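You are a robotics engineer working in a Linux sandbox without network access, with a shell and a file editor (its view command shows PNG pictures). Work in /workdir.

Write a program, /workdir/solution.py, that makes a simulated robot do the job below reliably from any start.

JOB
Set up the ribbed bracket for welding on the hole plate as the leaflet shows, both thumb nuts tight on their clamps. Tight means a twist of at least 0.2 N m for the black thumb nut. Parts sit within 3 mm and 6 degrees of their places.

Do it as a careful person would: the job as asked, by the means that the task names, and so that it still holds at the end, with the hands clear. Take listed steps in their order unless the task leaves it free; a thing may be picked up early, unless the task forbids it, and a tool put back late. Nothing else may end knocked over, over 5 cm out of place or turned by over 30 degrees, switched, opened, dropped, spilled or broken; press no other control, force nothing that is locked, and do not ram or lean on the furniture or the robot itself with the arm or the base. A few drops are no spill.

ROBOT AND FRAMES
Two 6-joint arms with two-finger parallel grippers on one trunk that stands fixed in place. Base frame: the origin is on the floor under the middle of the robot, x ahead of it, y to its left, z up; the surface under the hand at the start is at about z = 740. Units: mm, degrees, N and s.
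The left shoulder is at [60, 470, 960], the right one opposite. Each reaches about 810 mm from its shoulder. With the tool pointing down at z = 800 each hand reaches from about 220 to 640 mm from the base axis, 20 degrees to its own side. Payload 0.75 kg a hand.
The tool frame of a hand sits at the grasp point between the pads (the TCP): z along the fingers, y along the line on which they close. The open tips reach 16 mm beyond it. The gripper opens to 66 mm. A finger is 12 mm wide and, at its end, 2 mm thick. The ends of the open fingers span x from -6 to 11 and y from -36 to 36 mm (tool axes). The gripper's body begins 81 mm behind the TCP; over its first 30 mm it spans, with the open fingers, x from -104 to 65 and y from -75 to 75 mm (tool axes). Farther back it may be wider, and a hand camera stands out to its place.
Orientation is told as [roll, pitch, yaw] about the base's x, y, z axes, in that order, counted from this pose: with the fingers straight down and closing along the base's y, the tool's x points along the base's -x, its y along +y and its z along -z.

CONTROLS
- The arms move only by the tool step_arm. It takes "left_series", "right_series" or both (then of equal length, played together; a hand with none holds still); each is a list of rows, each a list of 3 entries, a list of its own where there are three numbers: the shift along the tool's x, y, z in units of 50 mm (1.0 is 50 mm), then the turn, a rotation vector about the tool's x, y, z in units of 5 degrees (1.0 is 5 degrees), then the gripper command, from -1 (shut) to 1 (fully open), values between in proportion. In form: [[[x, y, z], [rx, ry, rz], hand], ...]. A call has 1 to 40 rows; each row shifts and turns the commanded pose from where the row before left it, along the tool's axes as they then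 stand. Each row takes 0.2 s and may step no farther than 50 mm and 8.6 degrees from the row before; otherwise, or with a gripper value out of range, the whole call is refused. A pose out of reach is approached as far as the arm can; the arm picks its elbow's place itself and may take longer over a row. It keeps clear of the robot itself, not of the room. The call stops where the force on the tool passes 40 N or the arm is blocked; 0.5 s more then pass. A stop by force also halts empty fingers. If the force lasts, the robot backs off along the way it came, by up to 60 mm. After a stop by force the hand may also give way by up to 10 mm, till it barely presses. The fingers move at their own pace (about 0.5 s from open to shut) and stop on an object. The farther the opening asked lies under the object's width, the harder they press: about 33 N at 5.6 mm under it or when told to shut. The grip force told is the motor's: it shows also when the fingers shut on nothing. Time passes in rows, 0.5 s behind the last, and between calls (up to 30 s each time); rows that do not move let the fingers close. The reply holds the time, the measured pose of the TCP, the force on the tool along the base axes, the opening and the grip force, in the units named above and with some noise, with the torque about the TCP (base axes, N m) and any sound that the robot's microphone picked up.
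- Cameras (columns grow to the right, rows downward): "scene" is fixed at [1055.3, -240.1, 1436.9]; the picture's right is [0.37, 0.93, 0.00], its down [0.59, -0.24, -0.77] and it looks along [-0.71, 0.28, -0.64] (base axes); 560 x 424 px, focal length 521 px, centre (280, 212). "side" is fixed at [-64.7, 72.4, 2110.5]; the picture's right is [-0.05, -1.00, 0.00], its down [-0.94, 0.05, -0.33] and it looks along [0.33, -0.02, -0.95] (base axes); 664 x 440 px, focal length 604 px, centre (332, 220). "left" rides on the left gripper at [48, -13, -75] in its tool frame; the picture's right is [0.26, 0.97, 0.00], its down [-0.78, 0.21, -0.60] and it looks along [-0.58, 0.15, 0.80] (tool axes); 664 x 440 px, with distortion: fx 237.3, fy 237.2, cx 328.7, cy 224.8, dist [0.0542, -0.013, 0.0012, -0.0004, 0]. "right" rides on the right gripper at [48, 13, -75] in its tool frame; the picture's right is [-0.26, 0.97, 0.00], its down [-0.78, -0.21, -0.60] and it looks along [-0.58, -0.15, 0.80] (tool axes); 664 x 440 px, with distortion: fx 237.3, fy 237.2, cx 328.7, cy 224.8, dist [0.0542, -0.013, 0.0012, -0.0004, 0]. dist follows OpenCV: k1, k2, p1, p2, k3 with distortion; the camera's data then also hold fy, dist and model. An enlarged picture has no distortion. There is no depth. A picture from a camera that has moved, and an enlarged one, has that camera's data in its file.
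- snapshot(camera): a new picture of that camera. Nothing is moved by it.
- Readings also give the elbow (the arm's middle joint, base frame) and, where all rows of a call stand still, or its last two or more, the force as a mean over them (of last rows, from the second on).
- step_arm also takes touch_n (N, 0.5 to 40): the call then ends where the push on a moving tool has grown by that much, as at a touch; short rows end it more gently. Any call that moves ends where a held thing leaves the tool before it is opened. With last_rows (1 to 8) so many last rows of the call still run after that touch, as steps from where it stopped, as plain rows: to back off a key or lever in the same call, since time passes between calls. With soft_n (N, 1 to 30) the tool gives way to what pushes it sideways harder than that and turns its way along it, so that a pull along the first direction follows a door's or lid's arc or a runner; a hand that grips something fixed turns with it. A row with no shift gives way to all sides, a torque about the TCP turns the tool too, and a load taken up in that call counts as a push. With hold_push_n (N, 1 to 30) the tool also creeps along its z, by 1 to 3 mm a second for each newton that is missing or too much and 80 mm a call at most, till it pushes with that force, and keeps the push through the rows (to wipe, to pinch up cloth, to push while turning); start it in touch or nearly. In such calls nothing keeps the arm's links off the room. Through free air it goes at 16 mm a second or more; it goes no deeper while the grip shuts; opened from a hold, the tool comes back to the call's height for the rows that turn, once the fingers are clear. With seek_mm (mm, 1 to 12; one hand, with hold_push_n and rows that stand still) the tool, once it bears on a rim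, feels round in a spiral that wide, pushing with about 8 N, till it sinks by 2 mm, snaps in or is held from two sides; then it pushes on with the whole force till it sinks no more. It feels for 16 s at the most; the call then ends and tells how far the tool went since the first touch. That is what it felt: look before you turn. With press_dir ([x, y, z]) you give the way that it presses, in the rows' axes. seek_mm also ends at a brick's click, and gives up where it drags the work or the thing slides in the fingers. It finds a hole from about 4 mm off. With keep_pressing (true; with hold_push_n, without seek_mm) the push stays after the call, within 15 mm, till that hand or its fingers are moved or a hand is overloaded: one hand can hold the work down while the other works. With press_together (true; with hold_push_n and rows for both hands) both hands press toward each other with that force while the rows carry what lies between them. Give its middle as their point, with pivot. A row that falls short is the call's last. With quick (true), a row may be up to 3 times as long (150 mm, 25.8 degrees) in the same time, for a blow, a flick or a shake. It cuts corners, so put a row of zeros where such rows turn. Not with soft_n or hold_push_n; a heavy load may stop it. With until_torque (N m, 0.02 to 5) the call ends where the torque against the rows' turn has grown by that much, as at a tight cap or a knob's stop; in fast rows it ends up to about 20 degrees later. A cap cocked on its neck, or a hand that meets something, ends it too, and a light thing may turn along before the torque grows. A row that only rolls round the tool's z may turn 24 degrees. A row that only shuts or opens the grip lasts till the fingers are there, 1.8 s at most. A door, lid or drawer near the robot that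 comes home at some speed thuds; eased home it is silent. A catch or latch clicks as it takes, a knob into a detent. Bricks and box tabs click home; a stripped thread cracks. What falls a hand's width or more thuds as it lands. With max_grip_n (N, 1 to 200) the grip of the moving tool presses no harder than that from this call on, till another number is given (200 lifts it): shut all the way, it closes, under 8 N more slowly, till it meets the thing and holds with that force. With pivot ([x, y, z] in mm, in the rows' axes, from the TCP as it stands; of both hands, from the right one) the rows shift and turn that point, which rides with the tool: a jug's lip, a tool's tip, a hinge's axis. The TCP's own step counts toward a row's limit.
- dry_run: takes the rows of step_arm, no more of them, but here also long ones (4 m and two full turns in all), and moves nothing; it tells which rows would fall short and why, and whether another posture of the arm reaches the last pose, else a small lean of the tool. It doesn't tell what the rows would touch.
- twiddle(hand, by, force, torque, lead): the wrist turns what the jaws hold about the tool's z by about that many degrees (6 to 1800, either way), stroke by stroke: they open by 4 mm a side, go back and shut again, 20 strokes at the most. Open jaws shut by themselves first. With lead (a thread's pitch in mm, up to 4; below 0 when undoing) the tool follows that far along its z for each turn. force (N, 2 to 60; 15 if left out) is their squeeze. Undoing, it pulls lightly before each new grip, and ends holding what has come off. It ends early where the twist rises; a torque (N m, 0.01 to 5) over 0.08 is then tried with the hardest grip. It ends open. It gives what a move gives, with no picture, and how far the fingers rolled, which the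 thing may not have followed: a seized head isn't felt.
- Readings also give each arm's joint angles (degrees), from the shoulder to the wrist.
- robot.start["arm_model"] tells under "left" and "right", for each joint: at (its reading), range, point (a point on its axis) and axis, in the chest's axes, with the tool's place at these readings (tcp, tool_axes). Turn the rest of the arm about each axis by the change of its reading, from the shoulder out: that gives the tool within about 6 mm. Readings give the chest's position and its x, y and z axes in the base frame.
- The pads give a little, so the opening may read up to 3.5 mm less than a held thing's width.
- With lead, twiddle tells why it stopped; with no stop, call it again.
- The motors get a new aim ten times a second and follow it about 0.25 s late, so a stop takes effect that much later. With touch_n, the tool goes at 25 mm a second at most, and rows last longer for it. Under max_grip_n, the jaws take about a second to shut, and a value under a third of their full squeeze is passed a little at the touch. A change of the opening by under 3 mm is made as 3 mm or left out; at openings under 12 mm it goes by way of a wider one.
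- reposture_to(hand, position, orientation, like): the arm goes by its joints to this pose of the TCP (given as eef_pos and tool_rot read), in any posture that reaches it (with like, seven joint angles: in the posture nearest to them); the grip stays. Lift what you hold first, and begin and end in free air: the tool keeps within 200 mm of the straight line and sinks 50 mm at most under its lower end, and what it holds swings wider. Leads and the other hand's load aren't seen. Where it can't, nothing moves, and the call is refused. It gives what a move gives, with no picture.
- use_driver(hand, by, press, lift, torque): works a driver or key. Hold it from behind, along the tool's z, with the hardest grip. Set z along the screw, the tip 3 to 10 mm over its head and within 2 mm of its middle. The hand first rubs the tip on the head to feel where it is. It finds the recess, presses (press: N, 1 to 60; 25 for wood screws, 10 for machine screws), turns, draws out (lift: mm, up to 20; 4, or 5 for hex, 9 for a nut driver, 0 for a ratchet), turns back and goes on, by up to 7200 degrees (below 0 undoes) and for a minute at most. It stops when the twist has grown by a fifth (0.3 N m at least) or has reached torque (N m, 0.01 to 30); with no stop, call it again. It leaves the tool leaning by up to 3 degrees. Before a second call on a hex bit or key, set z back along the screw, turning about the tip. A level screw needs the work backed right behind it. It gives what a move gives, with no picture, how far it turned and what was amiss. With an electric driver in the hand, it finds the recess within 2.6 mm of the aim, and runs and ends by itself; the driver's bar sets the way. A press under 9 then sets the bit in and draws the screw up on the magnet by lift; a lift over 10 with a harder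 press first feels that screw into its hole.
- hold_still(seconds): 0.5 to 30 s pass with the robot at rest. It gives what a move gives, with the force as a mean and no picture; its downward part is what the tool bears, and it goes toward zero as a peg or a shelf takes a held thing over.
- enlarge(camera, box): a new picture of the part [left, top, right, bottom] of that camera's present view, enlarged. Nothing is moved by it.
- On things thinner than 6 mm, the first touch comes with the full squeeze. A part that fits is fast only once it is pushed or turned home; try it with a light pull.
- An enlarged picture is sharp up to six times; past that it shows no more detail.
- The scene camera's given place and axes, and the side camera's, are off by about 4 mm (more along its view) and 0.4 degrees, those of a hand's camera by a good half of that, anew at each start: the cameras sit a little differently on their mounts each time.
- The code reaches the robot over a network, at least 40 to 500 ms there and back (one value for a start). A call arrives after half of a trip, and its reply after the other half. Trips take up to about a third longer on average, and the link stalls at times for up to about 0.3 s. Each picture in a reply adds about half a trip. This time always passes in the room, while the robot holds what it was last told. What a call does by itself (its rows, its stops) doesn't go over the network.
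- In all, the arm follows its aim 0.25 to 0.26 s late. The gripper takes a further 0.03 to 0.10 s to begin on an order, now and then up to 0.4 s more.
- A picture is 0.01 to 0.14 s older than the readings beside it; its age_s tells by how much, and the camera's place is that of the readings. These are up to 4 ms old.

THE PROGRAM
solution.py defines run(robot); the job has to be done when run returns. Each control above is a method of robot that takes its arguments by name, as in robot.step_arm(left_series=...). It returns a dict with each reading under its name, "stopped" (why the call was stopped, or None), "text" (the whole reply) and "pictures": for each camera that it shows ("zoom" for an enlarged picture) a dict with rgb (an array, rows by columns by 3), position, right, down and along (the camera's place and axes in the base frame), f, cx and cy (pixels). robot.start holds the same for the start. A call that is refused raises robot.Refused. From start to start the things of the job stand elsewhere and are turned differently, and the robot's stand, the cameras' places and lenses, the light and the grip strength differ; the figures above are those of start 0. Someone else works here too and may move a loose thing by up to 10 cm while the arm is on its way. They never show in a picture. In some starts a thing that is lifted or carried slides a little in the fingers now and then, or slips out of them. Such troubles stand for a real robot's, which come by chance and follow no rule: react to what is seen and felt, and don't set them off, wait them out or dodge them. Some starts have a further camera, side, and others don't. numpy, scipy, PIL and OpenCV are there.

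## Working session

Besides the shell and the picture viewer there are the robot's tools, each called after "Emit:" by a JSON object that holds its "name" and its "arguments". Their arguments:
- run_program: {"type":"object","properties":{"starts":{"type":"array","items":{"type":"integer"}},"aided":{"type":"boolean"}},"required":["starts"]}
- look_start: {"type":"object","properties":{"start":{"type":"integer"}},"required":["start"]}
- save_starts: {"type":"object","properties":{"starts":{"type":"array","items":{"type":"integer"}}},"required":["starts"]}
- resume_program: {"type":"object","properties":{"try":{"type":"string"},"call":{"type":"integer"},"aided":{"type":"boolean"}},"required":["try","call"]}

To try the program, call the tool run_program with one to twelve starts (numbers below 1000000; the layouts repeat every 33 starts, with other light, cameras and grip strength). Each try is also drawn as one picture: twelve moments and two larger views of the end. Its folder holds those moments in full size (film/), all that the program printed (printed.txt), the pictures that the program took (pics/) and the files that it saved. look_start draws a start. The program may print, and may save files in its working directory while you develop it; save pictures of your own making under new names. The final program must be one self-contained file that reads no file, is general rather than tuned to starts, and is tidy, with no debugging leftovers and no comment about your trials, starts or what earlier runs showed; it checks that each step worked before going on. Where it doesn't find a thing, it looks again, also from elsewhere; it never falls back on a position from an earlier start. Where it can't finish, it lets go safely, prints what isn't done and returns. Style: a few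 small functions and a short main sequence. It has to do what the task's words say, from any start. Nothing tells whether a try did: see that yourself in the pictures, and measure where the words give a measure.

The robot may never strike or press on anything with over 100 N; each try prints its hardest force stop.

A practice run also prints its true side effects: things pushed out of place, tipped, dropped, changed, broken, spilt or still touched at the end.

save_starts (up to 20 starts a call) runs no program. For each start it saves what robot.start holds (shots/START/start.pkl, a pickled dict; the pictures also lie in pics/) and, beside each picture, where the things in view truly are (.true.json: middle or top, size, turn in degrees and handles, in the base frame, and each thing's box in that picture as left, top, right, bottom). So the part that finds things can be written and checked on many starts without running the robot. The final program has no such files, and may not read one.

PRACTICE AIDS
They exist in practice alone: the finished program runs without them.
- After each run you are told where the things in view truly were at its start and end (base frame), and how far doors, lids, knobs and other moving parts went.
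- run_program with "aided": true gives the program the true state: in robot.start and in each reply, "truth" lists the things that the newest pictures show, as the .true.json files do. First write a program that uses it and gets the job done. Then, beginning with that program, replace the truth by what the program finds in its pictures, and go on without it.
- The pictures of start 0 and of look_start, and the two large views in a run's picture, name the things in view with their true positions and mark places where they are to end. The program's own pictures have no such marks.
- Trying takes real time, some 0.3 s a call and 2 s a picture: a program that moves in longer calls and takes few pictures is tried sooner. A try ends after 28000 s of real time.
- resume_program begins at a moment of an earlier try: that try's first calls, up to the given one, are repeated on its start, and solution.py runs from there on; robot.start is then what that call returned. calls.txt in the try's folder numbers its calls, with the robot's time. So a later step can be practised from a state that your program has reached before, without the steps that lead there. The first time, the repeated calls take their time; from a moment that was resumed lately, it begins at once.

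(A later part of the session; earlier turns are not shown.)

Emit:
{"name": "run_program", "arguments": {"starts": [1,11,14,4,5,6,7,8,10], "aided": true}}

```text
start 1: the program ran to its end; ended at 1966 s after 968 calls; force stops 1, the hardest at 40 N; side effects: none; picture: runs/026_start1/film.png
truly, at the start (base frame, mm): copper backing plate middle [388.0, -476.0, 752.0], turned -81.0 degrees; bracket foot plate middle [523.0, -470.0, 752.0], turned -92.0 degrees; bracket top plate middle [724.0, -443.0, 743.0], turned -72.0 degrees; bracket web middle [520.0, 160.0, 775.0], turned -90.0 degrees; bracket rib middle [598.0, 226.0, 770.0], turned 0.0 degrees; bracket rib middle [598.0, 182.0, 770.0], turned 0.0 degrees; bracket rib middle [598.0, 138.0, 770.0], turned 0.0 degrees; bracket rib middle [598.0, 94.0, 770.0], turned 0.0 degrees; locating pin middle [310.0, 25.0, 766.0], turned -117.0 degrees; weld boss middle [548.0, 269.0, 750.0], turned 24.0 degrees; strap clamp middle [360.0, -190.0, 747.0], turned 128.0 degrees; locating pin middle [472.0, 66.0, 766.0], turned 62.0 degrees; weld boss middle [471.0, 226.0, 751.0], turned 86.0 degrees; strap clamp middle [322.0, 176.0, 747.0], turned 83.0 degrees; black thumb nut middle [638.0, -38.0, 748.0], turned -174.0 degrees; black thumb nut middle [362.0, -39.0, 748.0], turned -129.0 degrees
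truly, at the end (base frame, mm): copper backing plate middle [540.0, -130.0, 767.0], turned 90.0 degrees; bracket foot plate middle [540.0, -130.0, 772.0], turned 90.0 degrees; bracket top plate middle [540.0, -130.0, 827.0], turned -90.0 degrees; bracket web middle [540.0, -130.0, 799.0], turned -90.0 degrees; bracket rib middle [541.0, -82.0, 799.0], turned 180.0 degrees; bracket rib middle [540.0, -114.0, 799.0], turned -180.0 degrees; bracket rib middle [540.0, -146.0, 799.0], turned 180.0 degrees; bracket rib middle [540.0, -178.0, 799.0], turned 180.0 degrees; locating pin middle [540.0, -205.0, 766.0], turned -147.0 degrees; weld boss middle [541.0, -71.0, 834.0], turned 54.0 degrees; strap clamp middle [540.0, -246.0, 775.0], turned -90.0 degrees; locating pin middle [540.0, -55.0, 766.0], turned 59.0 degrees; weld boss middle [539.0, -189.0, 834.0], turned -176.0 degrees; strap clamp middle [540.0, -15.0, 775.0], turned 90.0 degrees; black thumb nut middle [540.0, -255.0, 794.0], turned -10.0 degrees; black thumb nut middle [540.0, -5.0, 794.0], turned 49.0 degrees

start 11: the program ran to its end; ended at 423 s after 204 calls; force stops 0; side effects: none; picture: runs/026_start11/film.png
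truly, at the start (base frame, mm): copper backing plate middle [417.0, -322.0, 752.0], turned -92.0 degrees; bracket foot plate middle [519.0, -291.0, 752.0], turned -97.0 degrees; bracket top plate middle [623.0, -307.0, 753.0], turned -90.0 degrees; bracket web middle [520.0, 310.0, 775.0], turned -90.0 degrees; bracket rib middle [598.0, 376.0, 770.0], turned 0.0 degrees; bracket rib middle [598.0, 332.0, 770.0], turned 0.0 degrees; bracket rib middle [598.0, 288.0, 770.0], turned 0.0 degrees; bracket rib middle [598.0, 244.0, 770.0], turned 0.0 degrees; locating pin middle [367.0, 106.0, 766.0], turned -61.0 degrees; weld boss middle [388.0, -50.0, 750.0], turned 109.0 degrees; strap clamp middle [421.0, 24.0, 751.0], turned -109.0 degrees; locating pin middle [359.0, 1.0, 766.0], turned 36.0 degrees; weld boss middle [442.0, 209.0, 750.0], turned -151.0 degrees; strap clamp middle [667.0, -84.0, 747.0], turned 137.0 degrees; black thumb nut middle [648.0, 61.0, 748.0], turned -122.0 degrees; black thumb nut middle [641.0, -148.0, 748.0], turned 79.0 degrees
truly, at the end (base frame, mm): copper backing plate middle [540.0, 20.0, 767.0], turned 90.0 degrees; bracket foot plate middle [519.0, -291.0, 752.0], turned -97.0 degrees; bracket top plate middle [623.0, -307.0, 753.0], turned -90.0 degrees; bracket web middle [520.0, 310.0, 775.0], turned -90.0 degrees; bracket rib middle [598.0, 376.0, 770.0], turned 0.0 degrees; bracket rib middle [598.0, 332.0, 770.0], turned 0.0 degrees; bracket rib middle [598.0, 288.0, 770.0], turned 0.0 degrees; bracket rib middle [598.0, 244.0, 770.0], turned 0.0 degrees; locating pin middle [540.0, 95.0, 766.0], turned 33.0 degrees; weld boss middle [388.0, -50.0, 750.0], turned 109.0 degrees; strap clamp middle [421.0, 24.0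, 751.0], turned -109.0 degrees; locating pin middle [540.0, -55.0, 766.0], turned 79.0 degrees; weld boss middle [442.0, 209.0, 750.0], turned -151.0 degrees; strap clamp middle [658.0, -114.0, 747.0], turned 140.0 degrees; black thumb nut middle [344.0, -63.0, 748.0], turned -107.0 degrees; black thumb nut middle [641.0, -148.0, 748.0], turned 79.0 degrees
Stopped, as a foot plate could not be fitted: no hand can take the foot plate. Not fitted: foot plate, strap clamp, strap clamp, thumb nut, thumb nut, web, rib, rib, rib, rib, top plate, weld boss, weld boss

start 14: the program ran to its end; ended at 1659 s after 884 calls; force stops 13, the hardest at 40 N; side effects: none; picture: runs/026_start14/film.png
truly, at the start (base frame, mm): copper backing plate middle [485.0, -240.0, 752.0], turned -90.0 degrees; bracket foot plate middle [560.0, -238.0, 752.0], turned -91.0 degrees; bracket top plate middle [713.0, -169.0, 751.0], turned -90.0 degrees; bracket web middle [570.0, 360.0, 775.0], turned -90.0 degrees; bracket rib middle [648.0, 426.0, 770.0], turned 0.0 degrees; bracket rib middle [648.0, 382.0, 770.0], turned 0.0 degrees; bracket rib middle [648.0, 338.0, 770.0], turned 0.0 degrees; bracket rib middle [648.0, 294.0, 770.0], turned 0.0 degrees; locating pin middle [452.0, 440.0, 766.0], turned 10.0 degrees; weld boss middle [608.0, 240.0, 750.0], turned -80.0 degrees; strap clamp middle [449.0, -17.0, 747.0], turned 68.0 degrees; locating pin middle [494.0, 115.0, 766.0], turned 151.0 degrees; weld boss middle [651.0, -119.0, 750.0], turned -10.0 degrees; strap clamp middle [376.0, -177.0, 747.0], turned 137.0 degrees; black thumb nut middle [705.0, 256.0, 748.0], turned 68.0 degrees; black thumb nut middle [442.0, -94.0, 748.0], turned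 171.0 degrees
truly, at the end (base frame, mm): copper backing plate middle [590.0, 70.0, 767.0], turned -90.0 degrees; bracket foot plate middle [590.0, 70.0, 772.0], turned -90.0 degrees; bracket top plate middle [590.0, 70.0, 827.0], turned -90.0 degrees; bracket web middle [590.0, 70.0, 799.0], turned -90.0 degrees; bracket rib middle [590.0, 118.0, 799.0], turned 0.0 degrees; bracket rib middle [590.0, 86.0, 799.0], turned 0.0 degrees; bracket rib middle [590.0, 54.0, 799.0], turned 0.0 degrees; bracket rib middle [590.0, 22.0, 799.0], turned 0.0 degrees; locating pin middle [590.0, 145.0, 766.0], turned 84.0 degrees; weld boss middle [591.0, 129.0, 834.0], turned -50.0 degrees; strap clamp middle [590.0, 185.0, 775.0], turned 90.0 degrees; locating pin middle [590.0, -5.0, 766.0], turned 103.0 degrees; weld boss middle [590.0, 11.0, 834.0], turned 20.0 degrees; strap clamp middle [594.0, -47.0, 776.0], turned -116.0 degrees; black thumb nut middle [590.0, 195.0, 794.0], turned -71.0 degrees; black thumb nut middle [591.0, -55.0, 794.0], turned -125.0 degrees

start 4: the program ran to its end; ended at 1383 s after 768 calls; force stops 0; side effects: none; picture: runs/026_start4/film.png
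truly, at the start (base frame, mm): copper backing plate middle [431.0, -387.0, 752.0], turned -92.0 degrees; bracket foot plate middle [521.0, -356.0, 752.0], turned -90.0 degrees; bracket top plate middle [615.0, -390.0, 753.0], turned -90.0 degrees; bracket web middle [520.0, 210.0, 775.0], turned -90.0 degrees; bracket rib middle [598.0, 276.0, 770.0], turned 0.0 degrees; bracket rib middle [598.0, 232.0, 770.0], turned 0.0 degrees; bracket rib middle [598.0, 188.0, 770.0], turned 0.0 degrees; bracket rib middle [598.0, 144.0, 770.0], turned 0.0 degrees; locating pin middle [451.0, 175.0, 766.0], turned -54.0 degrees; weld boss middle [430.0, -14.0, 750.0], turned -87.0 degrees; strap clamp middle [354.0, 162.0, 747.0], turned 120.0 degrees; locating pin middle [338.0, 8.0, 766.0], turned 80.0 degrees; weld boss middle [356.0, -188.0, 750.0], turned 178.0 degrees; strap clamp middle [471.0, 112.0, 749.0], turned -121.0 degrees; black thumb nut middle [334.0, -356.0, 748.0], turned 140.0 degrees; black thumb nut middle [415.0, -107.0, 748.0], turned 92.0 degrees
truly, at the end (base frame, mm): copper backing plate middle [540.0, -80.0, 767.0], turned -90.0 degrees; bracket foot plate middle [540.0, -80.0, 772.0], turned -90.0 degrees; bracket top plate middle [540.0, -80.0, 827.0], turned -90.0 degrees; bracket web middle [540.0, -80.0, 799.0], turned -90.0 degrees; bracket rib middle [540.0, -32.0, 799.0], turned 0.0 degrees; bracket rib middle [540.0, -64.0, 799.0], turned -180.0 degrees; bracket rib middle [540.0, -96.0, 799.0], turned 180.0 degrees; bracket rib middle [540.0, -128.0, 799.0], turned -180.0 degrees; locating pin middle [540.0, -5.0, 766.0], turned -160.0 degrees; weld boss middle [540.0, -21.0, 834.0], turned -117.0 degrees; strap clamp middle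 [540.0, 35.0, 775.0], turned 90.0 degrees; locating pin middle [540.0, -155.0, 766.0], turned 42.0 degrees; weld boss middle [540.0, -139.0, 834.0], turned -92.0 degrees; strap clamp middle [540.0, -195.0, 776.0], turned -90.0 degrees; black thumb nut middle [540.0, -205.0, 795.0], turned 69.0 degrees; black thumb nut middle [540.0, 45.0, 794.0], turned -18.0 degrees

start 5: the program ran to its end; ended at 1468 s after 640 calls; force stops 2, the hardest at 40 N; side effects: none; picture: runs/026_start5/film.png
truly, at the start (base frame, mm): copper backing plate middle [336.0, -239.0, 752.0], turned -92.0 degrees; bracket foot plate middle [426.0, -238.0, 752.0], turned -85.0 degrees; bracket top plate middle [515.0, -240.0, 753.0], turned -90.0 degrees; bracket web middle [420.0, 360.0, 775.0], turned -90.0 degrees; bracket rib middle [498.0, 426.0, 770.0], turned 0.0 degrees; bracket rib middle [498.0, 382.0, 770.0], turned 0.0 degrees; bracket rib middle [498.0, 338.0, 770.0], turned 0.0 degrees; bracket rib middle [498.0, 294.0, 770.0], turned 0.0 degrees; locating pin middle [633.0, 345.0, 766.0], turned -119.0 degrees; weld boss middle [598.0, 131.0, 750.0], turned -139.0 degrees; strap clamp middle [268.0, -120.0, 747.0], turned 115.0 degrees; locating pin middle [502.0, 515.0, 766.0], turned 36.0 degrees; weld boss middle [527.0, 250.0, 750.0], turned 20.0 degrees; strap clamp middle [323.0, 165.0, 751.0], turned -117.0 degrees; black thumb nut middle [559.0, 59.0, 748.0], turned -84.0 degrees; black thumb nut middle [583.0, -155.0, 748.0], turned -37.0 degrees
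truly, at the end (base frame, mm): copper backing plate middle [440.0, 70.0, 767.0], turned 90.0 degrees; bracket foot plate middle [440.0, 70.0, 772.0], turned -90.0 degrees; bracket top plate middle [440.0, 69.0, 827.0], turned -90.0 degrees; bracket web middle [440.0, 70.0, 799.0], turned -90.0 degrees; bracket rib middle [440.0, 118.0, 799.0], turned -180.0 degrees; bracket rib middle [440.0, 85.0, 799.0], turned -180.0 degrees; bracket rib middle [440.0, 53.0, 799.0], turned -180.0 degrees; bracket rib middle [440.0, 22.0, 799.0], turned -180.0 degrees; locating pin middle [440.0, -5.0, 766.0], turned -172.0 degrees; weld boss middle [440.0, 10.0, 834.0], turned -169.0 degrees; strap clamp middle [440.0, -46.0, 775.0], turned -90.0 degrees; locating pin middle [440.0, 145.0, 766.0], turned 34.0 degrees; weld boss middle [440.0, 128.0, 834.0], turned 110.0 degrees; strap clamp middle [440.0, 185.0, 775.0], turned 90.0 degrees; black thumb nut middle [440.0, 195.0, 794.0], turned -111.0 degrees; black thumb nut middle [440.0, -55.0, 794.0], turned -160.0 degrees

start 6: the program ran to its end; ended at 1207 s after 608 calls; force stops 0; side effects: none; picture: runs/026_start6/film.png
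truly, at the start (base frame, mm): copper backing plate middle [335.0, -240.0, 752.0], turned -90.0 degrees; bracket foot plate middle [438.0, -237.0, 752.0], turned -93.0 degrees; bracket top plate middle [564.0, -224.0, 753.0], turned -93.0 degrees; bracket web middle [420.0, 360.0, 775.0], turned -90.0 degrees; bracket rib middle [498.0, 426.0, 770.0], turned 0.0 degrees; bracket rib middle [498.0, 382.0, 770.0], turned 0.0 degrees; bracket rib middle [498.0, 338.0, 770.0], turned 0.0 degrees; bracket rib middle [498.0, 294.0, 770.0], turned 0.0 degrees; locating pin middle [588.0, 461.0, 766.0], turned 149.0 degrees; weld boss middle [233.0, 31.0, 750.0], turned -136.0 degrees; strap clamp middle [227.0, 276.0, 747.0], turned -99.0 degrees; locating pin middle [391.0, 232.0, 766.0], turned -151.0 degrees; weld boss middle [560.0, -41.0, 750.0], turned 52.0 degrees; strap clamp middle [247.0, -142.0, 747.0], turned 159.0 degrees; black thumb nut middle [311.0, -17.0, 748.0], turned 33.0 degrees; black thumb nut middle [317.0, -74.0, 748.0], turned -155.0 degrees
truly, at the end (base frame, mm): copper backing plate middle [440.0, 70.0, 767.0], turned 90.0 degrees; bracket foot plate middle [440.0, 70.0, 772.0], turned -90.0 degrees; bracket top plate middle [440.0, 70.0, 827.0], turned -90.0 degrees; bracket web middle [440.0, 70.0, 799.0], turned 90.0 degrees; bracket rib middle [440.0, 118.0, 799.0], turned -180.0 degrees; bracket rib middle [440.0, 86.0, 799.0], turned -180.0 degrees; bracket rib middle [440.0, 54.0, 799.0], turned 180.0 degrees; bracket rib middle [440.0, 22.0, 799.0], turned -180.0 degrees; locating pin middle [440.0, 145.0, 766.0], turned 146.0 degrees; weld boss middle [440.0, 128.0, 834.0], turned -75.0 degrees; strap clamp middle [440.0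, 185.0, 775.0], turned 90.0 degrees; locating pin middle [440.0, -5.0, 766.0], turned 77.0 degrees; weld boss middle [440.0, 10.0, 834.0], turned 52.0 degrees; strap clamp middle [440.0, -46.0, 775.0], turned -89.0 degrees; black thumb nut middle [440.0, 195.0, 794.0], turned -115.0 degrees; black thumb nut middle [440.0, -55.0, 794.0], turned 114.0 degrees

start 7: the program ran to its end; ended at 1379 s after 592 calls; force stops 2, the hardest at 40 N; side effects: none; picture: runs/026_start7/film.png
truly, at the start (base frame, mm): copper backing plate middle [335.0, -240.0, 752.0], turned -90.0 degrees; bracket foot plate middle [423.0, -211.0, 752.0], turned -87.0 degrees; bracket top plate middle [546.0, -219.0, 753.0], turned -85.0 degrees; bracket web middle [420.0, 360.0, 775.0], turned -90.0 degrees; bracket rib middle [498.0, 426.0, 770.0], turned 0.0 degrees; bracket rib middle [498.0, 382.0, 770.0], turned 0.0 degrees; bracket rib middle [498.0, 338.0, 770.0], turned 0.0 degrees; bracket rib middle [498.0, 294.0, 770.0], turned 0.0 degrees; locating pin middle [520.0, 203.0, 766.0], turned -7.0 degrees; weld boss middle [664.0, 305.0, 750.0], turned 49.0 degrees; strap clamp middle [256.0, 265.0, 751.0], turned 134.0 degrees; locating pin middle [349.0, 241.0, 766.0], turned -149.0 degrees; weld boss middle [335.0, 428.0, 750.0], turned -37.0 degrees; strap clamp middle [308.0, 1.0, 747.0], turned 166.0 degrees; black thumb nut middle [228.0, -55.0, 748.0], turned 79.0 degrees; black thumb nut middle [329.0, -54.0, 748.0], turned -127.0 degrees
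truly, at the end (base frame, mm): copper backing plate middle [440.0, 70.0, 767.0], turned 90.0 degrees; bracket foot plate middle [440.0, 70.0, 772.0], turned -90.0 degrees; bracket top plate middle [546.0, -219.0, 753.0], turned -85.0 degrees; bracket web middle [440.0, 69.0, 799.0], turned 90.0 degrees; bracket rib middle [440.0, 117.0, 799.0], turned -179.0 degrees; bracket rib middle [440.0, 86.0, 799.0], turned -180.0 degrees; bracket rib middle [440.0, 54.0, 799.0], turned -180.0 degrees; bracket rib middle [441.0, 21.0, 799.0], turned -179.0 degrees; locating pin middle [440.0, -5.0, 766.0], turned -100.0 degrees; weld boss middle [664.0, 305.0, 750.0], turned 49.0 degrees; strap clamp middle [440.0, 185.0, 775.0], turned 90.0 degrees; locating pin middle [440.0, 145.0, 766.0], turned -148.0 degrees; weld boss middle [335.0, 428.0, 750.0], turned -37.0 degrees; strap clamp middle [440.0, -45.0, 775.0], turned -90.0 degrees; black thumb nut middle [440.0, -55.0, 794.0], turned -176.0 degrees; black thumb nut middle [440.0, 195.0, 794.0], turned 82.0 degrees
Stopped, as a top plate could not be fitted: no hand can take the top plate. Not fitted: top plate, weld boss, weld boss

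start 8: the program ran to its end; ended at 1393 s after 841 calls; force stops 0; side effects: none; picture: runs/026_start8/film.png
truly, at the start (base frame, mm): copper backing plate middle [403.0, -237.0, 752.0], turned -90.0 degrees; bracket foot plate middle [513.0, -241.0, 752.0], turned -92.0 degrees; bracket top plate middle [626.0, -258.0, 753.0], turned -86.0 degrees; bracket web middle [520.0, 360.0, 775.0], turned -90.0 degrees; bracket rib middle [598.0, 426.0, 770.0], turned 0.0 degrees; bracket rib middle [598.0, 382.0, 770.0], turned 0.0 degrees; bracket rib middle [598.0, 338.0, 770.0], turned 0.0 degrees; bracket rib middle [598.0, 294.0, 770.0], turned 0.0 degrees; locating pin middle [452.0, 354.0, 766.0], turned 115.0 degrees; weld boss middle [544.0, 236.0, 750.0], turned 39.0 degrees; strap clamp middle [453.0, 282.0, 747.0], turned -54.0 degrees; locating pin middle [724.0, 462.0, 766.0], turned -120.0 degrees; weld boss middle [601.0, 263.0, 755.0], turned 170.0 degrees; strap clamp middle [346.0, 39.0, 747.0], turned 110.0 degrees; black thumb nut middle [431.0, -40.0, 748.0], turned 52.0 degrees; black thumb nut middle [348.0, 171.0, 748.0], turned 149.0 degrees
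truly, at the end (base frame, mm): copper backing plate middle [540.0, 70.0, 767.0], turned -90.0 degrees; bracket foot plate middle [540.0, 70.0, 772.0], turned -90.0 degrees; bracket top plate middle [540.0, 70.0, 827.0], turned -90.0 degrees; bracket web middle [540.0, 70.0, 799.0], turned 90.0 degrees; bracket rib middle [540.0, 118.0, 799.0], turned 0.0 degrees; bracket rib middle [540.0, 86.0, 799.0], turned -1.0 degrees; bracket rib middle [540.0, 54.0, 799.0], turned 0.0 degrees; bracket rib middle [540.0, 22.0, 799.0], turned 0.0 degrees; locating pin middle [540.0, -5.0, 766.0], turned 34.0 degrees; weld boss middle [540.0, 11.0, 834.0], turned 69.0 degrees; strap clamp middle [540.0, 186.0, 775.0], turned 90.0 degrees; locating pin middle [540.0, 145.0, 766.0], turned -123.0 degrees; weld boss middle [540.0, 129.0, 834.0], turned -145.0 degrees; strap clamp middle [540.0, -45.0, 775.0], turned -90.0 degrees; black thumb nut middle [540.0, -55.0, 794.0], turned -35.0 degrees; black thumb nut middle [540.0, 195.0, 794.0], turned -1.0 degrees

start 10: the program ran to its end; ended at 1243 s after 630 calls; force stops 0; side effects: none; picture: runs/026_start10/film.png
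truly, at the start (base frame, mm): copper backing plate middle [385.0, -290.0, 752.0], turned -90.0 degrees; bracket foot plate middle [464.0, -291.0, 752.0], turned -91.0 degrees; bracket top plate middle [563.0, -231.0, 752.0], turned -91.0 degrees; bracket web middle [470.0, 310.0, 775.0], turned -90.0 degrees; bracket rib middle [548.0, 376.0, 770.0], turned 0.0 degrees; bracket rib middle [548.0, 332.0, 770.0], turned 0.0 degrees; bracket rib middle [548.0, 288.0, 770.0], turned 0.0 degrees; bracket rib middle [548.0, 244.0, 770.0], turned 0.0 degrees; locating pin middle [338.0, 0.0, 766.0], turned -172.0 degrees; weld boss middle [684.0, 294.0, 750.0], turned 129.0 degrees; strap clamp middle [284.0, 134.0, 747.0], turned 76.0 degrees; locating pin middle [303.0, 390.0, 766.0], turned 1.0 degrees; weld boss middle [402.0, 208.0, 751.0], turned -87.0 degrees; strap clamp middle [274.0, 219.0, 747.0], turned -152.0 degrees; black thumb nut middle [305.0, -98.0, 748.0], turned -73.0 degrees; black thumb nut middle [374.0, -44.0, 748.0], turned -26.0 degrees
truly, at the end (base frame, mm): copper backing plate middle [490.0, 20.0, 767.0], turned -90.0 degrees; bracket foot plate middle [490.0, 20.0, 772.0], turned -90.0 degrees; bracket top plate middle [490.0, 20.0, 827.0], turned -91.0 degrees; bracket web middle [490.0, 20.0, 799.0], turned -90.0 degrees; bracket rib middle [490.0, 68.0, 799.0], turned 180.0 degrees; bracket rib middle [490.0, 36.0, 799.0], turned 0.0 degrees; bracket rib middle [490.0, 4.0, 799.0], turned 0.0 degrees; bracket rib middle [490.0, -28.0, 799.0], turned 0.0 degrees; locating pin middle [490.0, -55.0, 766.0], turned 113.0 degrees; weld boss middle [491.0, 78.0, 834.0], turned 130.0 degrees; strap clamp middle [490.0, -96.0, 775.0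], turned -91.0 degrees; locating pin middle [490.0, 95.0, 766.0], turned -166.0 degrees; weld boss middle [489.0, -40.0, 834.0], turned -100.0 degrees; strap clamp middle [490.0, 135.0, 775.0], turned 90.0 degrees; black thumb nut middle [490.0, -105.0, 794.0], turned -89.0 degrees; black thumb nut middle [490.0, 145.0, 794.0], turned -147.0 degrees
```

```bash
cd /workdir; for s in 1 11 14 4 5 6 7 8 10; do echo "== $s"; grep -E "MISHAP|GAVE|SKIP|CAUGHT|Trace|Error|tow |end$" runs/026_start$s/log.txt | cut -c1-220; done
```

```text
== 1
[747 t1382 cpu215] tow top plate right [ 201.47 -369.97  -18.25] [14.27 -4.64  0.  ] 40
[769 t1450 cpu315] tow top plate right [ 167.93 -262.29  -18.86] [-29.39 -40.45   0.  ] 30
[786 t1515 cpu411] tow top plate right [ 165.04 -267.71  -18.53] [-40.45 -29.39   0.  ] 30
[803 t1572 cpu526] tow top plate right [ 165.25 -268.4   -18.26] [-40.45 -29.39   0.  ] 30
[822 t1631 cpu629] tow top plate right [ 165.16 -269.58  -18.27] [-40.45 -29.39   0.  ] 30
[839 t1689 cpu740] tow top plate right [ 206.39 -381.18  -18.79] [-49.96 -68.77   0.  ] 40
[857 t1749 cpu807] tow top plate right [ 158.33 -446.07  -18.68] [-80.84 -26.27   0.  ] 30
[968 t1966 cpu824] end
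== 11
[74 t145 cpu59] tow strap clamp right [122.29 -99.8   -6.17] [ -9.27 -28.53   0.  ] 50
[190 t384 cpu78] MISHAP no hand can take the foot plate <[-21, -311, -13] y-97.0 t0>
[192 t390 cpu82] MISHAP no hand can take the foot plate <[-21, -311, -13] y-97.0 t0>
[194 t396 cpu85] MISHAP no hand can take the foot plate <[-21, -311, -13] y-97.0 t0>
[196 t402 cpu89] MISHAP no hand can take the foot plate <[-21, -311, -13] y-97.0 t0>
[198 t408 cpu93] MISHAP no hand can take the foot plate <[-21, -311, -13] y-97.0 t0>
[198 t408 cpu93] GAVE UP a foot plate could not be fitted: no hand can take the foot plate
[204 t423 cpu93] end
== 14
[265 t511 cpu62] MISHAP the strap clamp slipped out of the fingers <[-131, -86, -18] y49.0 t11> <[0, -115, 11] y-90.0 t0>
[314 t611 cpu71] MISHAP the thumb nut is not where it was seen <[115, 186, -17] y68.0 t0> <[-196, -198, -17] y164.0 t0>
[331 t648 cpu75] MISHAP the thumb nut slipped out of the fingers <[115, 186, -17] y68.0 t0> <[-58, -122, 8] y22.0 t180>
[754 t1414 cpu116] tow top plate right [ 123.36 -297.83   -4.49] [-85.   0.   0.] 40
[788 t1485 cpu121] MISHAP the right arm was stopped: stopped in row 5 (right hand): the force on the tool passed its limit at 40 N (the readings are from after the stop); the commanded pose is now the measured one <[90, 
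[884 t1659 cpu132] end
== 4
[768 t1383 cpu124] end
== 5
[211 t475 cpu58] MISHAP the strap clamp slipped out of the fingers <[0, -116, 11] y-90.0 t0> <[-112, 95, -18] y-120.0 t11>
[566 t1326 cpu91] MISHAP the top plate slipped out of the fingers <[74, -200, -4] y-105.0 t7>
[640 t1468 cpu104] end
== 6
[581 t1158 cpu102] MISHAP the weld boss is not where it was seen <[-220, -93, -15] y-135.0 t0> <[0, -60, 69] y52.0 t0>
[608 t1207 cpu109] end
== 7
[148 t322 cpu55] MISHAP the foot plate is not where it was seen <[-17, -281, -13] y-87.0 t0>
[497 t1061 cpu94] CAUGHT the rib does not go in
[581 t1210 cpu240] MISHAP no hand can take the top plate <[106, -289, -12] y-85.0 t0>
[583 t1242 cpu385] MISHAP no hand can take the top plate <[106, -289, -12] y-85.0 t0>
[585 t1275 cpu530] MISHAP no hand can take the top plate <[106, -289, -12] y-85.0 t0>
[587 t1307 cpu687] MISHAP no hand can take the top plate <[106, -289, -12] y-85.0 t0>
[589 t1340 cpu824] MISHAP no hand can take the top plate <[106, -289, -12] y-85.0 t0>
[589 t1340 cpu824] GAVE UP a top plate could not be fitted: no hand can take the top plate
[592 t1379 cpu824] end
== 8
[841 t1393 cpu143] end
== 10
[630 t1243 cpu100] end
```

```bash
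cd /workdir; cat src/h_job.py
```

```text
# ---------------------------------------------------------------- picking up

def surroundings(kind, poses, margin):
    """Points around a part in each of the poses, for a picture to take in."""
    corners = np.vstack([apply(pose, kind.shape.corners) for pose in poses])
    return np.vstack([corners + (x, y, 0) for x, y in outline(2 * margin, 2 * margin)])


def look_closely(cell, arm, part):
    """How a lying part has to be moved to where the hand's camera sees it; a part that is not there is lost."""
    kind = part.kind
    view = cell.look(arm, surroundings(kind, [part.pose], 22))
    heights = kind.shape.corners[:, 2]
    poses = [part.pose] + [part.pose @ shift(0, 0, heights.min() + heights.max()) @ UPTURNED] * (kind in (NUT, BOSS))
    for sideways in (3, 9):
        spread = resting_doubt(kind, part.pose, sideways) + doubt((0, 0, 2), 0)
        found, *upturned = (fit(view, [(kind.shape, pose)], part.middle, spread, cell.bodies(part)) for pose in poses)
        note("close", kind.name, found, view, [part.body], cell.bodies(part))  #D
        if upturned and upturned[0].score > max(found.score + 0.07, 0.55):
            part.pose = upturned[0].motion @ poses[1]
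            raise Mishap(f"the {kind.name} lies the other way up")
        if found.score > 0.48 and found.count > 40:
            part.pose = found.motion @ part.pose
            return found.motion
    if part is not arm.other.part:
        cell.phantoms.setdefault(kind, []).append(part.pose)
        part.lose()
    raise Mishap(f"the {kind.name} is not where it was seen")


def come_over(cell, arm, part, tool):
    """Bring the open hand over a pose at a part and look; tells where that pose is, as the camera sees the part."""
    arm.opening = OPEN
    cell.travel(arm, shift(0, 0, HOVER) @ tool, polite=part is arm.other.part)
    for _ in range(3):
        before, tool = tool, look_closely(cell, arm, part) @ tool
        if norm(gap(before, tool)) < 7:
            break
        arm.move(shift(0, 0, HOVER) @ tool)
    if not np.isfinite(tool_costs(arm, tool[None], 0, None)[0]):
        raise Mishap(f"the {part.kind.name} has to be taken in another way")
    return tool


def take_hold(cell, arm, part, grasp, tool):
    """Go down on a part and close the fingers on it."""
    tool, arm.opening = come_over(cell, arm, part, tool), grasp.opening
    clearance = apply(part.pose, part.kind.shape.corners)[:, 2].max() - apply(tool, TIP)[2] + 7
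    arm.settle(shift(0, 0, clearance) @ tool, TIP[None], 1.5, 4)
    if arm.settle(tool, TIP[None], 1.5, 1.5, free=False) > 2.5:
        raise Mishap(f"the fingers do not get down to the {part.kind.name}")
    if apply(tool, HULL)[:, 2].min() < TABLE + 2.5:
        arm.move(shift(0, 0, -4) @ tool, 4, free=False)
    arm.grip(0)
    note("gripped", arm.name, arm.width, grasp.width, gap(tool, arm.pose))  #D
    if not max(grasp.width / 2, grasp.width - 5) < arm.width < grasp.width + 2:
        arm.grip(grasp.opening)
        raise Mishap(f"the fingers missed the {part.kind.name}")
    arm.grasp = grasp
    miss = inv(arm.pose) @ tool
    arm.take_part(part, shift(0, -miss[1, 3], 0) @ miss @ inv(grasp.pose) @ grasp.approach @ inv(tool) @ part.pose)


def hold_doubts(arm):
    """Doubts on how a part sits in the hand: as it was taken, slid down or swung between the pads, or anyhow."""
    closing = arm.pose[:3, 1]
    level = unit(np.cross(closing, UP))
    axes = frame(np.c_[level, closing, np.cross(level, closing)])
    return doubt((1, 0.6, 1), (0.5, 1.5, 0.6), axes), doubt((1.5, 0.6, 5), (0.6, 6, 0.8), axes), doubt((7, 1, 7), (3, 15, 3), axes)


def watch(cell, arm, place=None):
    """Measure how the part sits in the hand; near its place, the camera is first set right on the fixture."""
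    kind, fixture, pose = arm.part.kind, cell.fixture(arm.part), arm.pose @ arm.hold
    view = cell.look(arm, surroundings(kind, [pose], 14) if place is None else surroundings(kind, [pose, place], 50 - kind.shape.radius / 3))
    if place is not None:
        arm.register(view, fixture, [(kind.shape, pose)])
    body, fits = (kind.shape, arm.pose @ arm.first_hold), []
    for spread in hold_doubts(arm):
        if len(fits) < 2 or max(found.score for found in fits) < 0.6:
            fits.append(fit(view, [body], arm.pose[:3, 3], spread, fixture))
            note("held", kind.name, fits[-1], view, [body], fixture)  #D
    found = max(fits, key=lambda found: found.score - 0.04 * fits.index(found))
    if found.score < 0.4:
        raise Mishap(f"the {kind.name} is not to be made out in the hand")
    arm.part.pose = found.motion @ body[1]
    arm.hold = inv(arm.pose) @ arm.part.pose
    if found is not fits[0]:
        arm.first_hold = arm.hold


def let_go(arm):
    """Leave the held part where it is."""
    arm.forget_part()
    arm.relax()
    arm.grip(arm.grasp.opening)


def withdraw(arm):
    arm.move(shift(0, 0, HOVER) @ arm.pose, 15, free=False)


def lift(cell, arm):
    """Take the weight of the part in the hand, from the table or from the other hand."""
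    if arm.part is arm.other.part:
        arm.load = arm.part.kind.mass
        arm.relax()
        let_go(arm.other)
        withdraw(arm.other)
        cell.park(arm.other)
    else:
        start, arm.load = arm.pose, arm.part.kind.mass
        arm.move(shift(0, 0, 35) @ start, 10, free=False)
    watch(cell, arm)


def tow(cell, part, arm, tool, hole, pull):
    """Pull a part along, with the shut fingertips pressed into a hole of it; then it has to be looked for again."""
    note("tow", part.kind.name, arm.name, hole, pull, round(angle(tool[:3, 2], -UP)))  #D
    hole = apply(inv(part.pose), hole)
    tool = come_over(cell, arm, part, tool)
    arm.grip(0)
    arm.settle(shift(0, 0, 7) @ tool, TIP[None], 1, 2.5)
    arm.lead(paced(arm.line(arm.pose, shift(0, 0, -3) @ tool), 4), press=3)
    start = aim = arm.pose
    note("probe", gap(tool, arm.pose))  #D
    with suppress(Halt):
        for most in (norm(pull), 25, 15):
            missing = (pull - gap(start, arm.pose)[:3]) * [1, 1, 0]
            before, aim = aim, shift(*missing * min(1, most / norm(missing))) @ aim
            arm.lead(paced(arm.line(before, aim), 5), press=3 + 10 * part.kind.mass)
            note("towed", gap(start, arm.pose))  #D
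        arm.relax()
    part.pose = towed(part.kind, part.pose, apply(part.pose, hole), gap(start, arm.pose)[:3] * [1, 1, 0])
    withdraw(arm)
    cell.rise(arm)
    part.lose()


# ---------------------------------------------------------------- putting down and fitting

def tool_over(arm, place, height):
    """The pose of the tool that has the held part at a height over its place."""
    return shift(0, 0, height) @ nearest_twin(arm.part.kind, place, arm.pose @ arm.hold) @ inv(arm.hold)


def height_over(arm, place):
    return apply(arm.pose @ arm.hold, arm.part.kind.shape.middle)[2] - apply(place, arm.part.kind.shape.middle)[2]


def line_up(cell, arm, place, height):
    """Hold the part at a height right over its place, as the camera sees it."""
    kind = arm.part.kind
    for _ in range(2):
        watch(cell, arm, place)
        arm.settle(tool_over(arm, place, height), apply(arm.hold, kind.shape.corners), kind.play, 2.5, free=height > kind.entry + 2)


def release_height(cell, arm, place):
    """How far over its place the part has to be let go for the fingertips to stay clear."""
    skins = gripper_skin(np.array([arm.grasp.width, arm.grasp.opening]))[:, SKIN[:, 2] > 0]
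    tips = apply(tool_over(arm, place, 0), skins.reshape(-1, 3))
    return float(np.clip((cell.relief(arm.part).height(tips, 1) + 0.5 - tips[:, 2]).max(), 0, arm.part.kind.drop))


def sink(arm, place, end, most):
    """Lower the part step by step to a height over its place, or till it trails the hand's aim by the most allowed."""
    aim = height = height_over(arm, place)
    while height > end + 1.2 and height - aim < most - 1:
        aim = max(aim - 10, end - 3) if height - aim < 2.5 else max(aim - 5, height - most)
        arm.move(tool_over(arm, place, aim), 6, free=False)
        height = height_over(arm, place)
        note("sink", arm.part.kind.name, end, aim, height, gap(tool_over(arm, place, height), arm.pose))  #D
    return height <= end + 1.2


def insert(cell, arm, place):
    """Lower the part into its place; where it catches, ease it up, line it up anew and try a little aside."""
    kind = arm.part.kind
    for tries in range(6):
        height = min(height_over(arm, place) + 4.5, kind.entry + 5)
        if tries:
            arm.move(tool_over(arm, place, height), 6, free=False)
        line_up(cell, arm, place, height)
        end, aside = release_height(cell, arm, place), 0.3 * tries * kind.play * circle(2)[RANDOM.integers(40)]
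        if sink(arm, shift(*aside, 0) @ place, end, 9 + 2 * tries) and kind.entry > 10:
            return
        watch(cell, arm, place)
        sideways, upward = misfit(kind, arm.part.pose, shift(0, 0, end / 2) @ place)
        note("inserted", kind.name, sideways, upward, end)  #D
        if upward < 2.2 + end / 2 and sideways < 3:
            return
    raise Mishap(f"the {kind.name} does not go in")


def look_at_place(cell, arm, part, place):
    """Measure how a part that has been let go sits at its place; if it is not there, it is lost."""
    kind, others = part.kind, cell.fixture(part)
    view = cell.look(arm, surroundings(kind, [place], 50 - kind.shape.radius / 3))
    twin = nearest_twin(kind, place, part.pose)
    arm.register(view, others, [(kind.shape, twin)])
    yaw = 0.01 if spins_freely(kind, place) else 1
    snug, loose = doubt((0.6, 0.6, 1.5), (0.4, 0.4, yaw)), doubt((1, 1, 2), (1.5, 1.5, 2 * yaw))
    options = [(twin, snug), (twin, loose)] + [(part.pose, loose)] * (not sits(part, place))
    fits = [(fit(view, [(kind.shape, pose)], apply(pose, kind.shape.middle), spread, others), pose) for pose, spread in options]
    found, pose = max(fits, key=lambda pair: pair[0].score + 0.12 * (pair[0].spread is snug and kind is not NUT))
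    note("confirm", kind.name, found, view, [(kind.shape, pose)], others)  #D
    part.pose = found.motion @ pose
    note("confirmed", kind.name, np.array(misfit(kind, part.pose, place)), truth(kind))  #D
    if found.score < 0.4:
        part.lose()
        raise Mishap(f"the {kind.name} is not to be seen in its place")


def seat(cell, arm, place):
    """Get the held part from over its place into it, let go and check; a part that is well in is not pulled out again."""
    part = arm.part
    try:
        insert(cell, arm, place)
    except Mishap as mishap:
        note("CAUGHT", mishap)  #D
        if not arm.part or height_over(arm, place) > max(part.kind.entry - 6, 1.2):
            raise
    let_go(arm)
    withdraw(arm)
    arm.grip(OPEN)
    look_at_place(cell, arm, part, place)
    if not sits(part, place):
        raise Mishap(f"the {part.kind.name} does not sit in its place")


def set_down(cell, arm, tool):
    if norm(gap(arm.pose, tool)[[0, 1, 3, 4, 5]]) > 1:
        cell.travel(arm, shift(0, 0, 25) @ tool)
    arm.move(shift(0, 0, -8) @ tool, 5, free=False)
    let_go(arm)
    withdraw(arm)


# ---------------------------------------------------------------- the thumb nuts

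SEATED_TWIST = 0.17  # N m; a nut that resists like this twice running has been pulled up till the pads slip on it


def stroke_of(cell, arm, place):
    """The longest clockwise turn about the stud through the tool's pose: poses 5 degrees apart, and the present one's index."""
    tools, middle = place @ turn(2, np.arange(300, -301, -5)) @ inv(place) @ tool_over(arm, place, 0), 60
    costs, elbow = tool_costs(arm, tools, arm.grasp.opening, cell.relief(arm.part)), arm.solve(tools)[:, 2]
    barred = np.flatnonzero(np.r_[True, (costs > min(costs[middle], 8) + 3) | (elbow < min(elbow[middle] - 4, 42)), True]) - 1
    first, last = barred[barred < middle].max() + 1, barred[barred > middle].min()
    if last - first < 6:
        raise Mishap("the hand has no room to turn the thumb nut")
    return tools[first:last], middle - first


def wind(arm, tools, pieces, twists):
    """Turn the held nut through the poses, piece by piece, and add the twists felt; it ends early when the nut is seated."""
    with suppress(Halt):
        for piece in np.array_split(tools, min(pieces, len(tools))):
            path = paced(np.vstack([arm.q, arm.solve(piece)]), 30)
            arm.lead(path, press=1.5)
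            twists.append((path[-1, 5] - arm.q[5]) / GIVE[5] / -arm.pose[2, 2])
            note("wind", twists[-1], arm.twist, arm.width, gap(piece[-1], arm.pose))  #D
            if min(twists[-2:]) > SEATED_TWIST:
                break


def swing_back(arm, part, tools):
    """Take the open fingers back round the nut through the poses, and grip it anew."""
    path = paced(np.vstack([arm.q, arm.solve(tools)]), 30)
    stirred = arm.stirred(path)
    try:
        arm.lead(path)
        arm.learn(path[-1], stirred)
    except Halt:
        arm.follow(paced(path[norm(path - arm.q, axis=1).argmin() - len(path) - 1:], 10))
    arm.settle(tools[-1], TIP[None], 3, 2.5)
    arm.grip(0)
    arm.take_part(part, inv(arm.pose) @ part.pose)


def screw(cell, arm, place, degrees):
    """Turn the held nut down its stud stroke by stroke, by so many degrees or till it is tight; then let go."""
    part, (stroke, at), twists = arm.part, stroke_of(cell, arm, place), [0]
    height, arm.load = min(height_over(arm, place), NUT.entry), 0.0
    arm.move(shift(0, 0, height - 5) @ stroke[at], 4, free=False)
    note("nut", height_over(arm, place), len(stroke), at, gap(shift(0, 0, height) @ stroke[at], arm.pose))  #D
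    while True:
        near = height < 2.2 or twists[-1] > SEATED_TWIST
        wind(arm, shift(0, 0, height - 1) @ stroke[at:], max(2, len(stroke) // 8) if near else 1, twists)
        degrees, at, reached = degrees - 5 * (len(stroke) - at), 0, norm(stroke[:, :3, 1] - arm.pose[:3, 1], axis=1).argmin()
        let_go(arm)
        look_at_place(cell, arm, part, shift(0, 0, height) @ place)
        height = part.pose[2, 3] - place[2, 3]
        note("stroke", height, degrees, np.array(twists[-3:]))  #D
        if not engaged(part, place):
            raise Mishap("the thumb nut is not on its stud")
        part.tight = min(twists[-2:]) > SEATED_TWIST and height < 2
        if part.tight or degrees <= 0:
            break
        if min(twists[-5:]) > SEATED_TWIST:
            raise Mishap("the thumb nut sticks on its stud")
        swing_back(arm, part, shift(0, 0, height) @ stroke[reached::-1])
    withdraw(arm)
    arm.in_step = False


# ---------------------------------------------------------------- the job

SEARCH_ORDER = (WEB, RIB, FOOT, TOP, COPPER, CLAMP, PIN, NUT, BOSS)
MOST_FAILURES = 9


def survey(cell):
    """Look over the whole table for the parts that are lost."""
    views = []
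    for arm in cell.arms:
        views += survey_views(cell, arm)
    for apart in (True, False):
        for kind in SEARCH_ORDER:
            identify(cell, kind, views, TABLE_AREA, apart)
    note("found", [(p.kind.name, None if p.pose is None else p.middle.round().tolist()) for p in cell.parts if p.place is None])  #D


def search(cell, part, place):
    """Look for a lost part around where it was last, and then everywhere."""
    if part.last_pose is not None:
        spot = apply(part.last_pose, part.kind.shape.middle) * [1, 1, 0]
        arm = min(cell.arms, key=lambda arm: norm(apply(arm.base @ arm.shoulder, np.zeros(3)) - spot))
        arm.opening, area = OPEN, np.c_[outline(240, 240, 0, *spot[:2]), np.zeros(4)]
        ways = (0, 0, -1), (0.5, 0, -1), (0, -0.5 * arm.side, -1)
        views = list(filter(None, (cell.go_and_look(arm, area, (300, 380, 460), looking_along(way)) for way in ways)))
        for apart in (True, False):
            identify(cell, part.kind, views, area[[2, 0], :2], apart, [pose for pose in (place, part.last_pose) if pose is not None])
    if part.pose is None:
        survey(cell)
    if part.pose is None:
        cell.phantoms.pop(part.kind, None)
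        raise Mishap(f"a {part.kind.name} is not to be found")


def pick_up(cell, part, place, arms, side=0):
    """Take a part with one of the arms; one that is on its mate already is worked home from there."""
    leg, tool = plan_pick(cell, part, place, arms, side)
    note("plan", part.kind.name, leg.cost, leg.arm and (leg.arm.name, leg.then, leg.grasp.point, leg.grasp.width, round(angle(tool[:3, 2], -UP)), round(angle(leg.end[:3, 2], -UP))))  #D
    if not leg.arm:
        raise Mishap(f"no hand can take the {part.kind.name}")
    take_hold(cell, leg.arm, part, leg.grasp, tool)
    if part.kind is NUT and engaged(part, place):
        screw(cell, leg.arm, place, 3000)
    elif engaged(part, place) and part.failures % 4:
        leg.arm.load = part.kind.mass
        seat(cell, leg.arm, place)
    else:
        lift(cell, leg.arm)


def carry_on(cell, arm, place):
    """Take the held part one leg further on its way to its place."""
    part, leg = arm.part, plan_carry(cell, arm, place)
    note("leg", part.kind.name, leg.cost, leg.then)  #D
    if not leg.arm:
        raise Mishap(f"the {part.kind.name} cannot be brought to its place")
    if leg.then == "set down":
        set_down(cell, arm, leg.end)
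    elif leg.then == "hand over":
        cell.travel(arm, leg.end)
        watch(cell, arm)
        pick_up(cell, part, place, [arm.other], side=-np.sign(inv(arm.hold)[0, 3]))
    else:
        cell.travel(arm, shift(0, 0, part.kind.entry + 14) @ leg.end)
        if part.kind is NUT:
            line_up(cell, arm, place, NUT.entry + 5)
            screw(cell, arm, place, 200)
        else:
            seat(cell, arm, place)


def straight_down(cell, arm):
    """The pose of the tool that leaves the held part as low as it gets where it is."""
    corners = apply(arm.pose @ arm.hold, arm.part.kind.shape.corners)
    points = np.vstack([corners, apply(arm.pose, gripper_skin(arm.grasp.opening))])
    return shift(0, 0, (cell.relief(arm.part).height(points, 2) - points[:, 2]).max() + 3) @ arm.pose


def recover(cell, give_up_hold):
    """After a mishap, get both hands clear of things; a part that is given up goes on a free spot, or else straight down."""
    for arm in sorted(cell.arms, key=lambda arm: arm.load):
        with suppress(Mishap):
            if arm.part and not arm.load:
                let_go(arm)
            cell.rise(arm)
            if arm.part and give_up_hold and (leg := plan_carry(cell, arm, None)).arm:
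                set_down(cell, arm, leg.end)
        with suppress(Mishap):
            if arm.part and give_up_hold:
                set_down(cell, arm, straight_down(cell, arm))


def has_arrived(cell, part, place):
    if place is None:
        return not hemmed_in(cell, part)
    return part.tight if part.kind is NUT else sits(part, place)


def bring(cell, part, place):
    """Get a part into its place, or with no place out into the open, whatever happens on the way."""
    trouble = "it takes too many steps"
    for _ in range(30):
        holder = next((arm for arm in cell.arms if arm.part is part), None)
        part.ground()
        try:
            if holder:
                carry_on(cell, holder, place)
            elif part.pose is None:
                search(cell, part, place)
            elif has_arrived(cell, part, place):
                return
            elif not engaged(part, place) and (plan := plan_tow(cell, part)):
                tow(cell, part, *plan)
            else:
                pick_up(cell, part, place, cell.arms)
        except Mishap as mishap:
            note("MISHAP", mishap, truth(part.kind))  #D
            part.failures, trouble = part.failures + 1, mishap
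            if part.failures > MOST_FAILURES:
                break
            recover(cell, give_up_hold=part.failures % 2 == 0)
    raise Mishap(f"a {part.kind.name} could not be fitted: {trouble}")


def install(cell, kind, place):
    """Fit a part of the kind in the place, taking the parts from right to left as the places are."""
    spare = [part for part in cell.parts if part.kind is kind and part.place is None]
    part = min(spare, key=lambda part: np.inf if part.pose is None else part.middle[1])
    bring(cell, part, place)
    part.place, part.pose = place, part.pose if kind is CLAMP else nearest_twin(kind, place, part.pose)


def prepare(cell):
    """Learn the arms, find all parts, and fetch the small ones that the bracket would hem in."""
    wake_up(cell)
    for arm in cell.arms:
        calibrate(cell, arm)
    survey(cell)
    for part in cell.lying():
        if part.kind in (CLAMP, NUT, BOSS):
            bring(cell, part, None)


def run(robot):
    cell = Cell(robot)
    try:
        prepare(cell)
        for kind, places in LEAFLET:
            for place in places:
                install(cell, kind, place)
    except Mishap as mishap:
        print(f"Stopped, as {mishap}. Not fitted:", ", ".join(part.kind.name for part in cell.parts if part.place is None))
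        note("GAVE UP", mishap)  #D
        recover(cell, give_up_hold=True)
    for arm in cell.arms:
        with suppress(Mishap):
            cell.park(arm)
```

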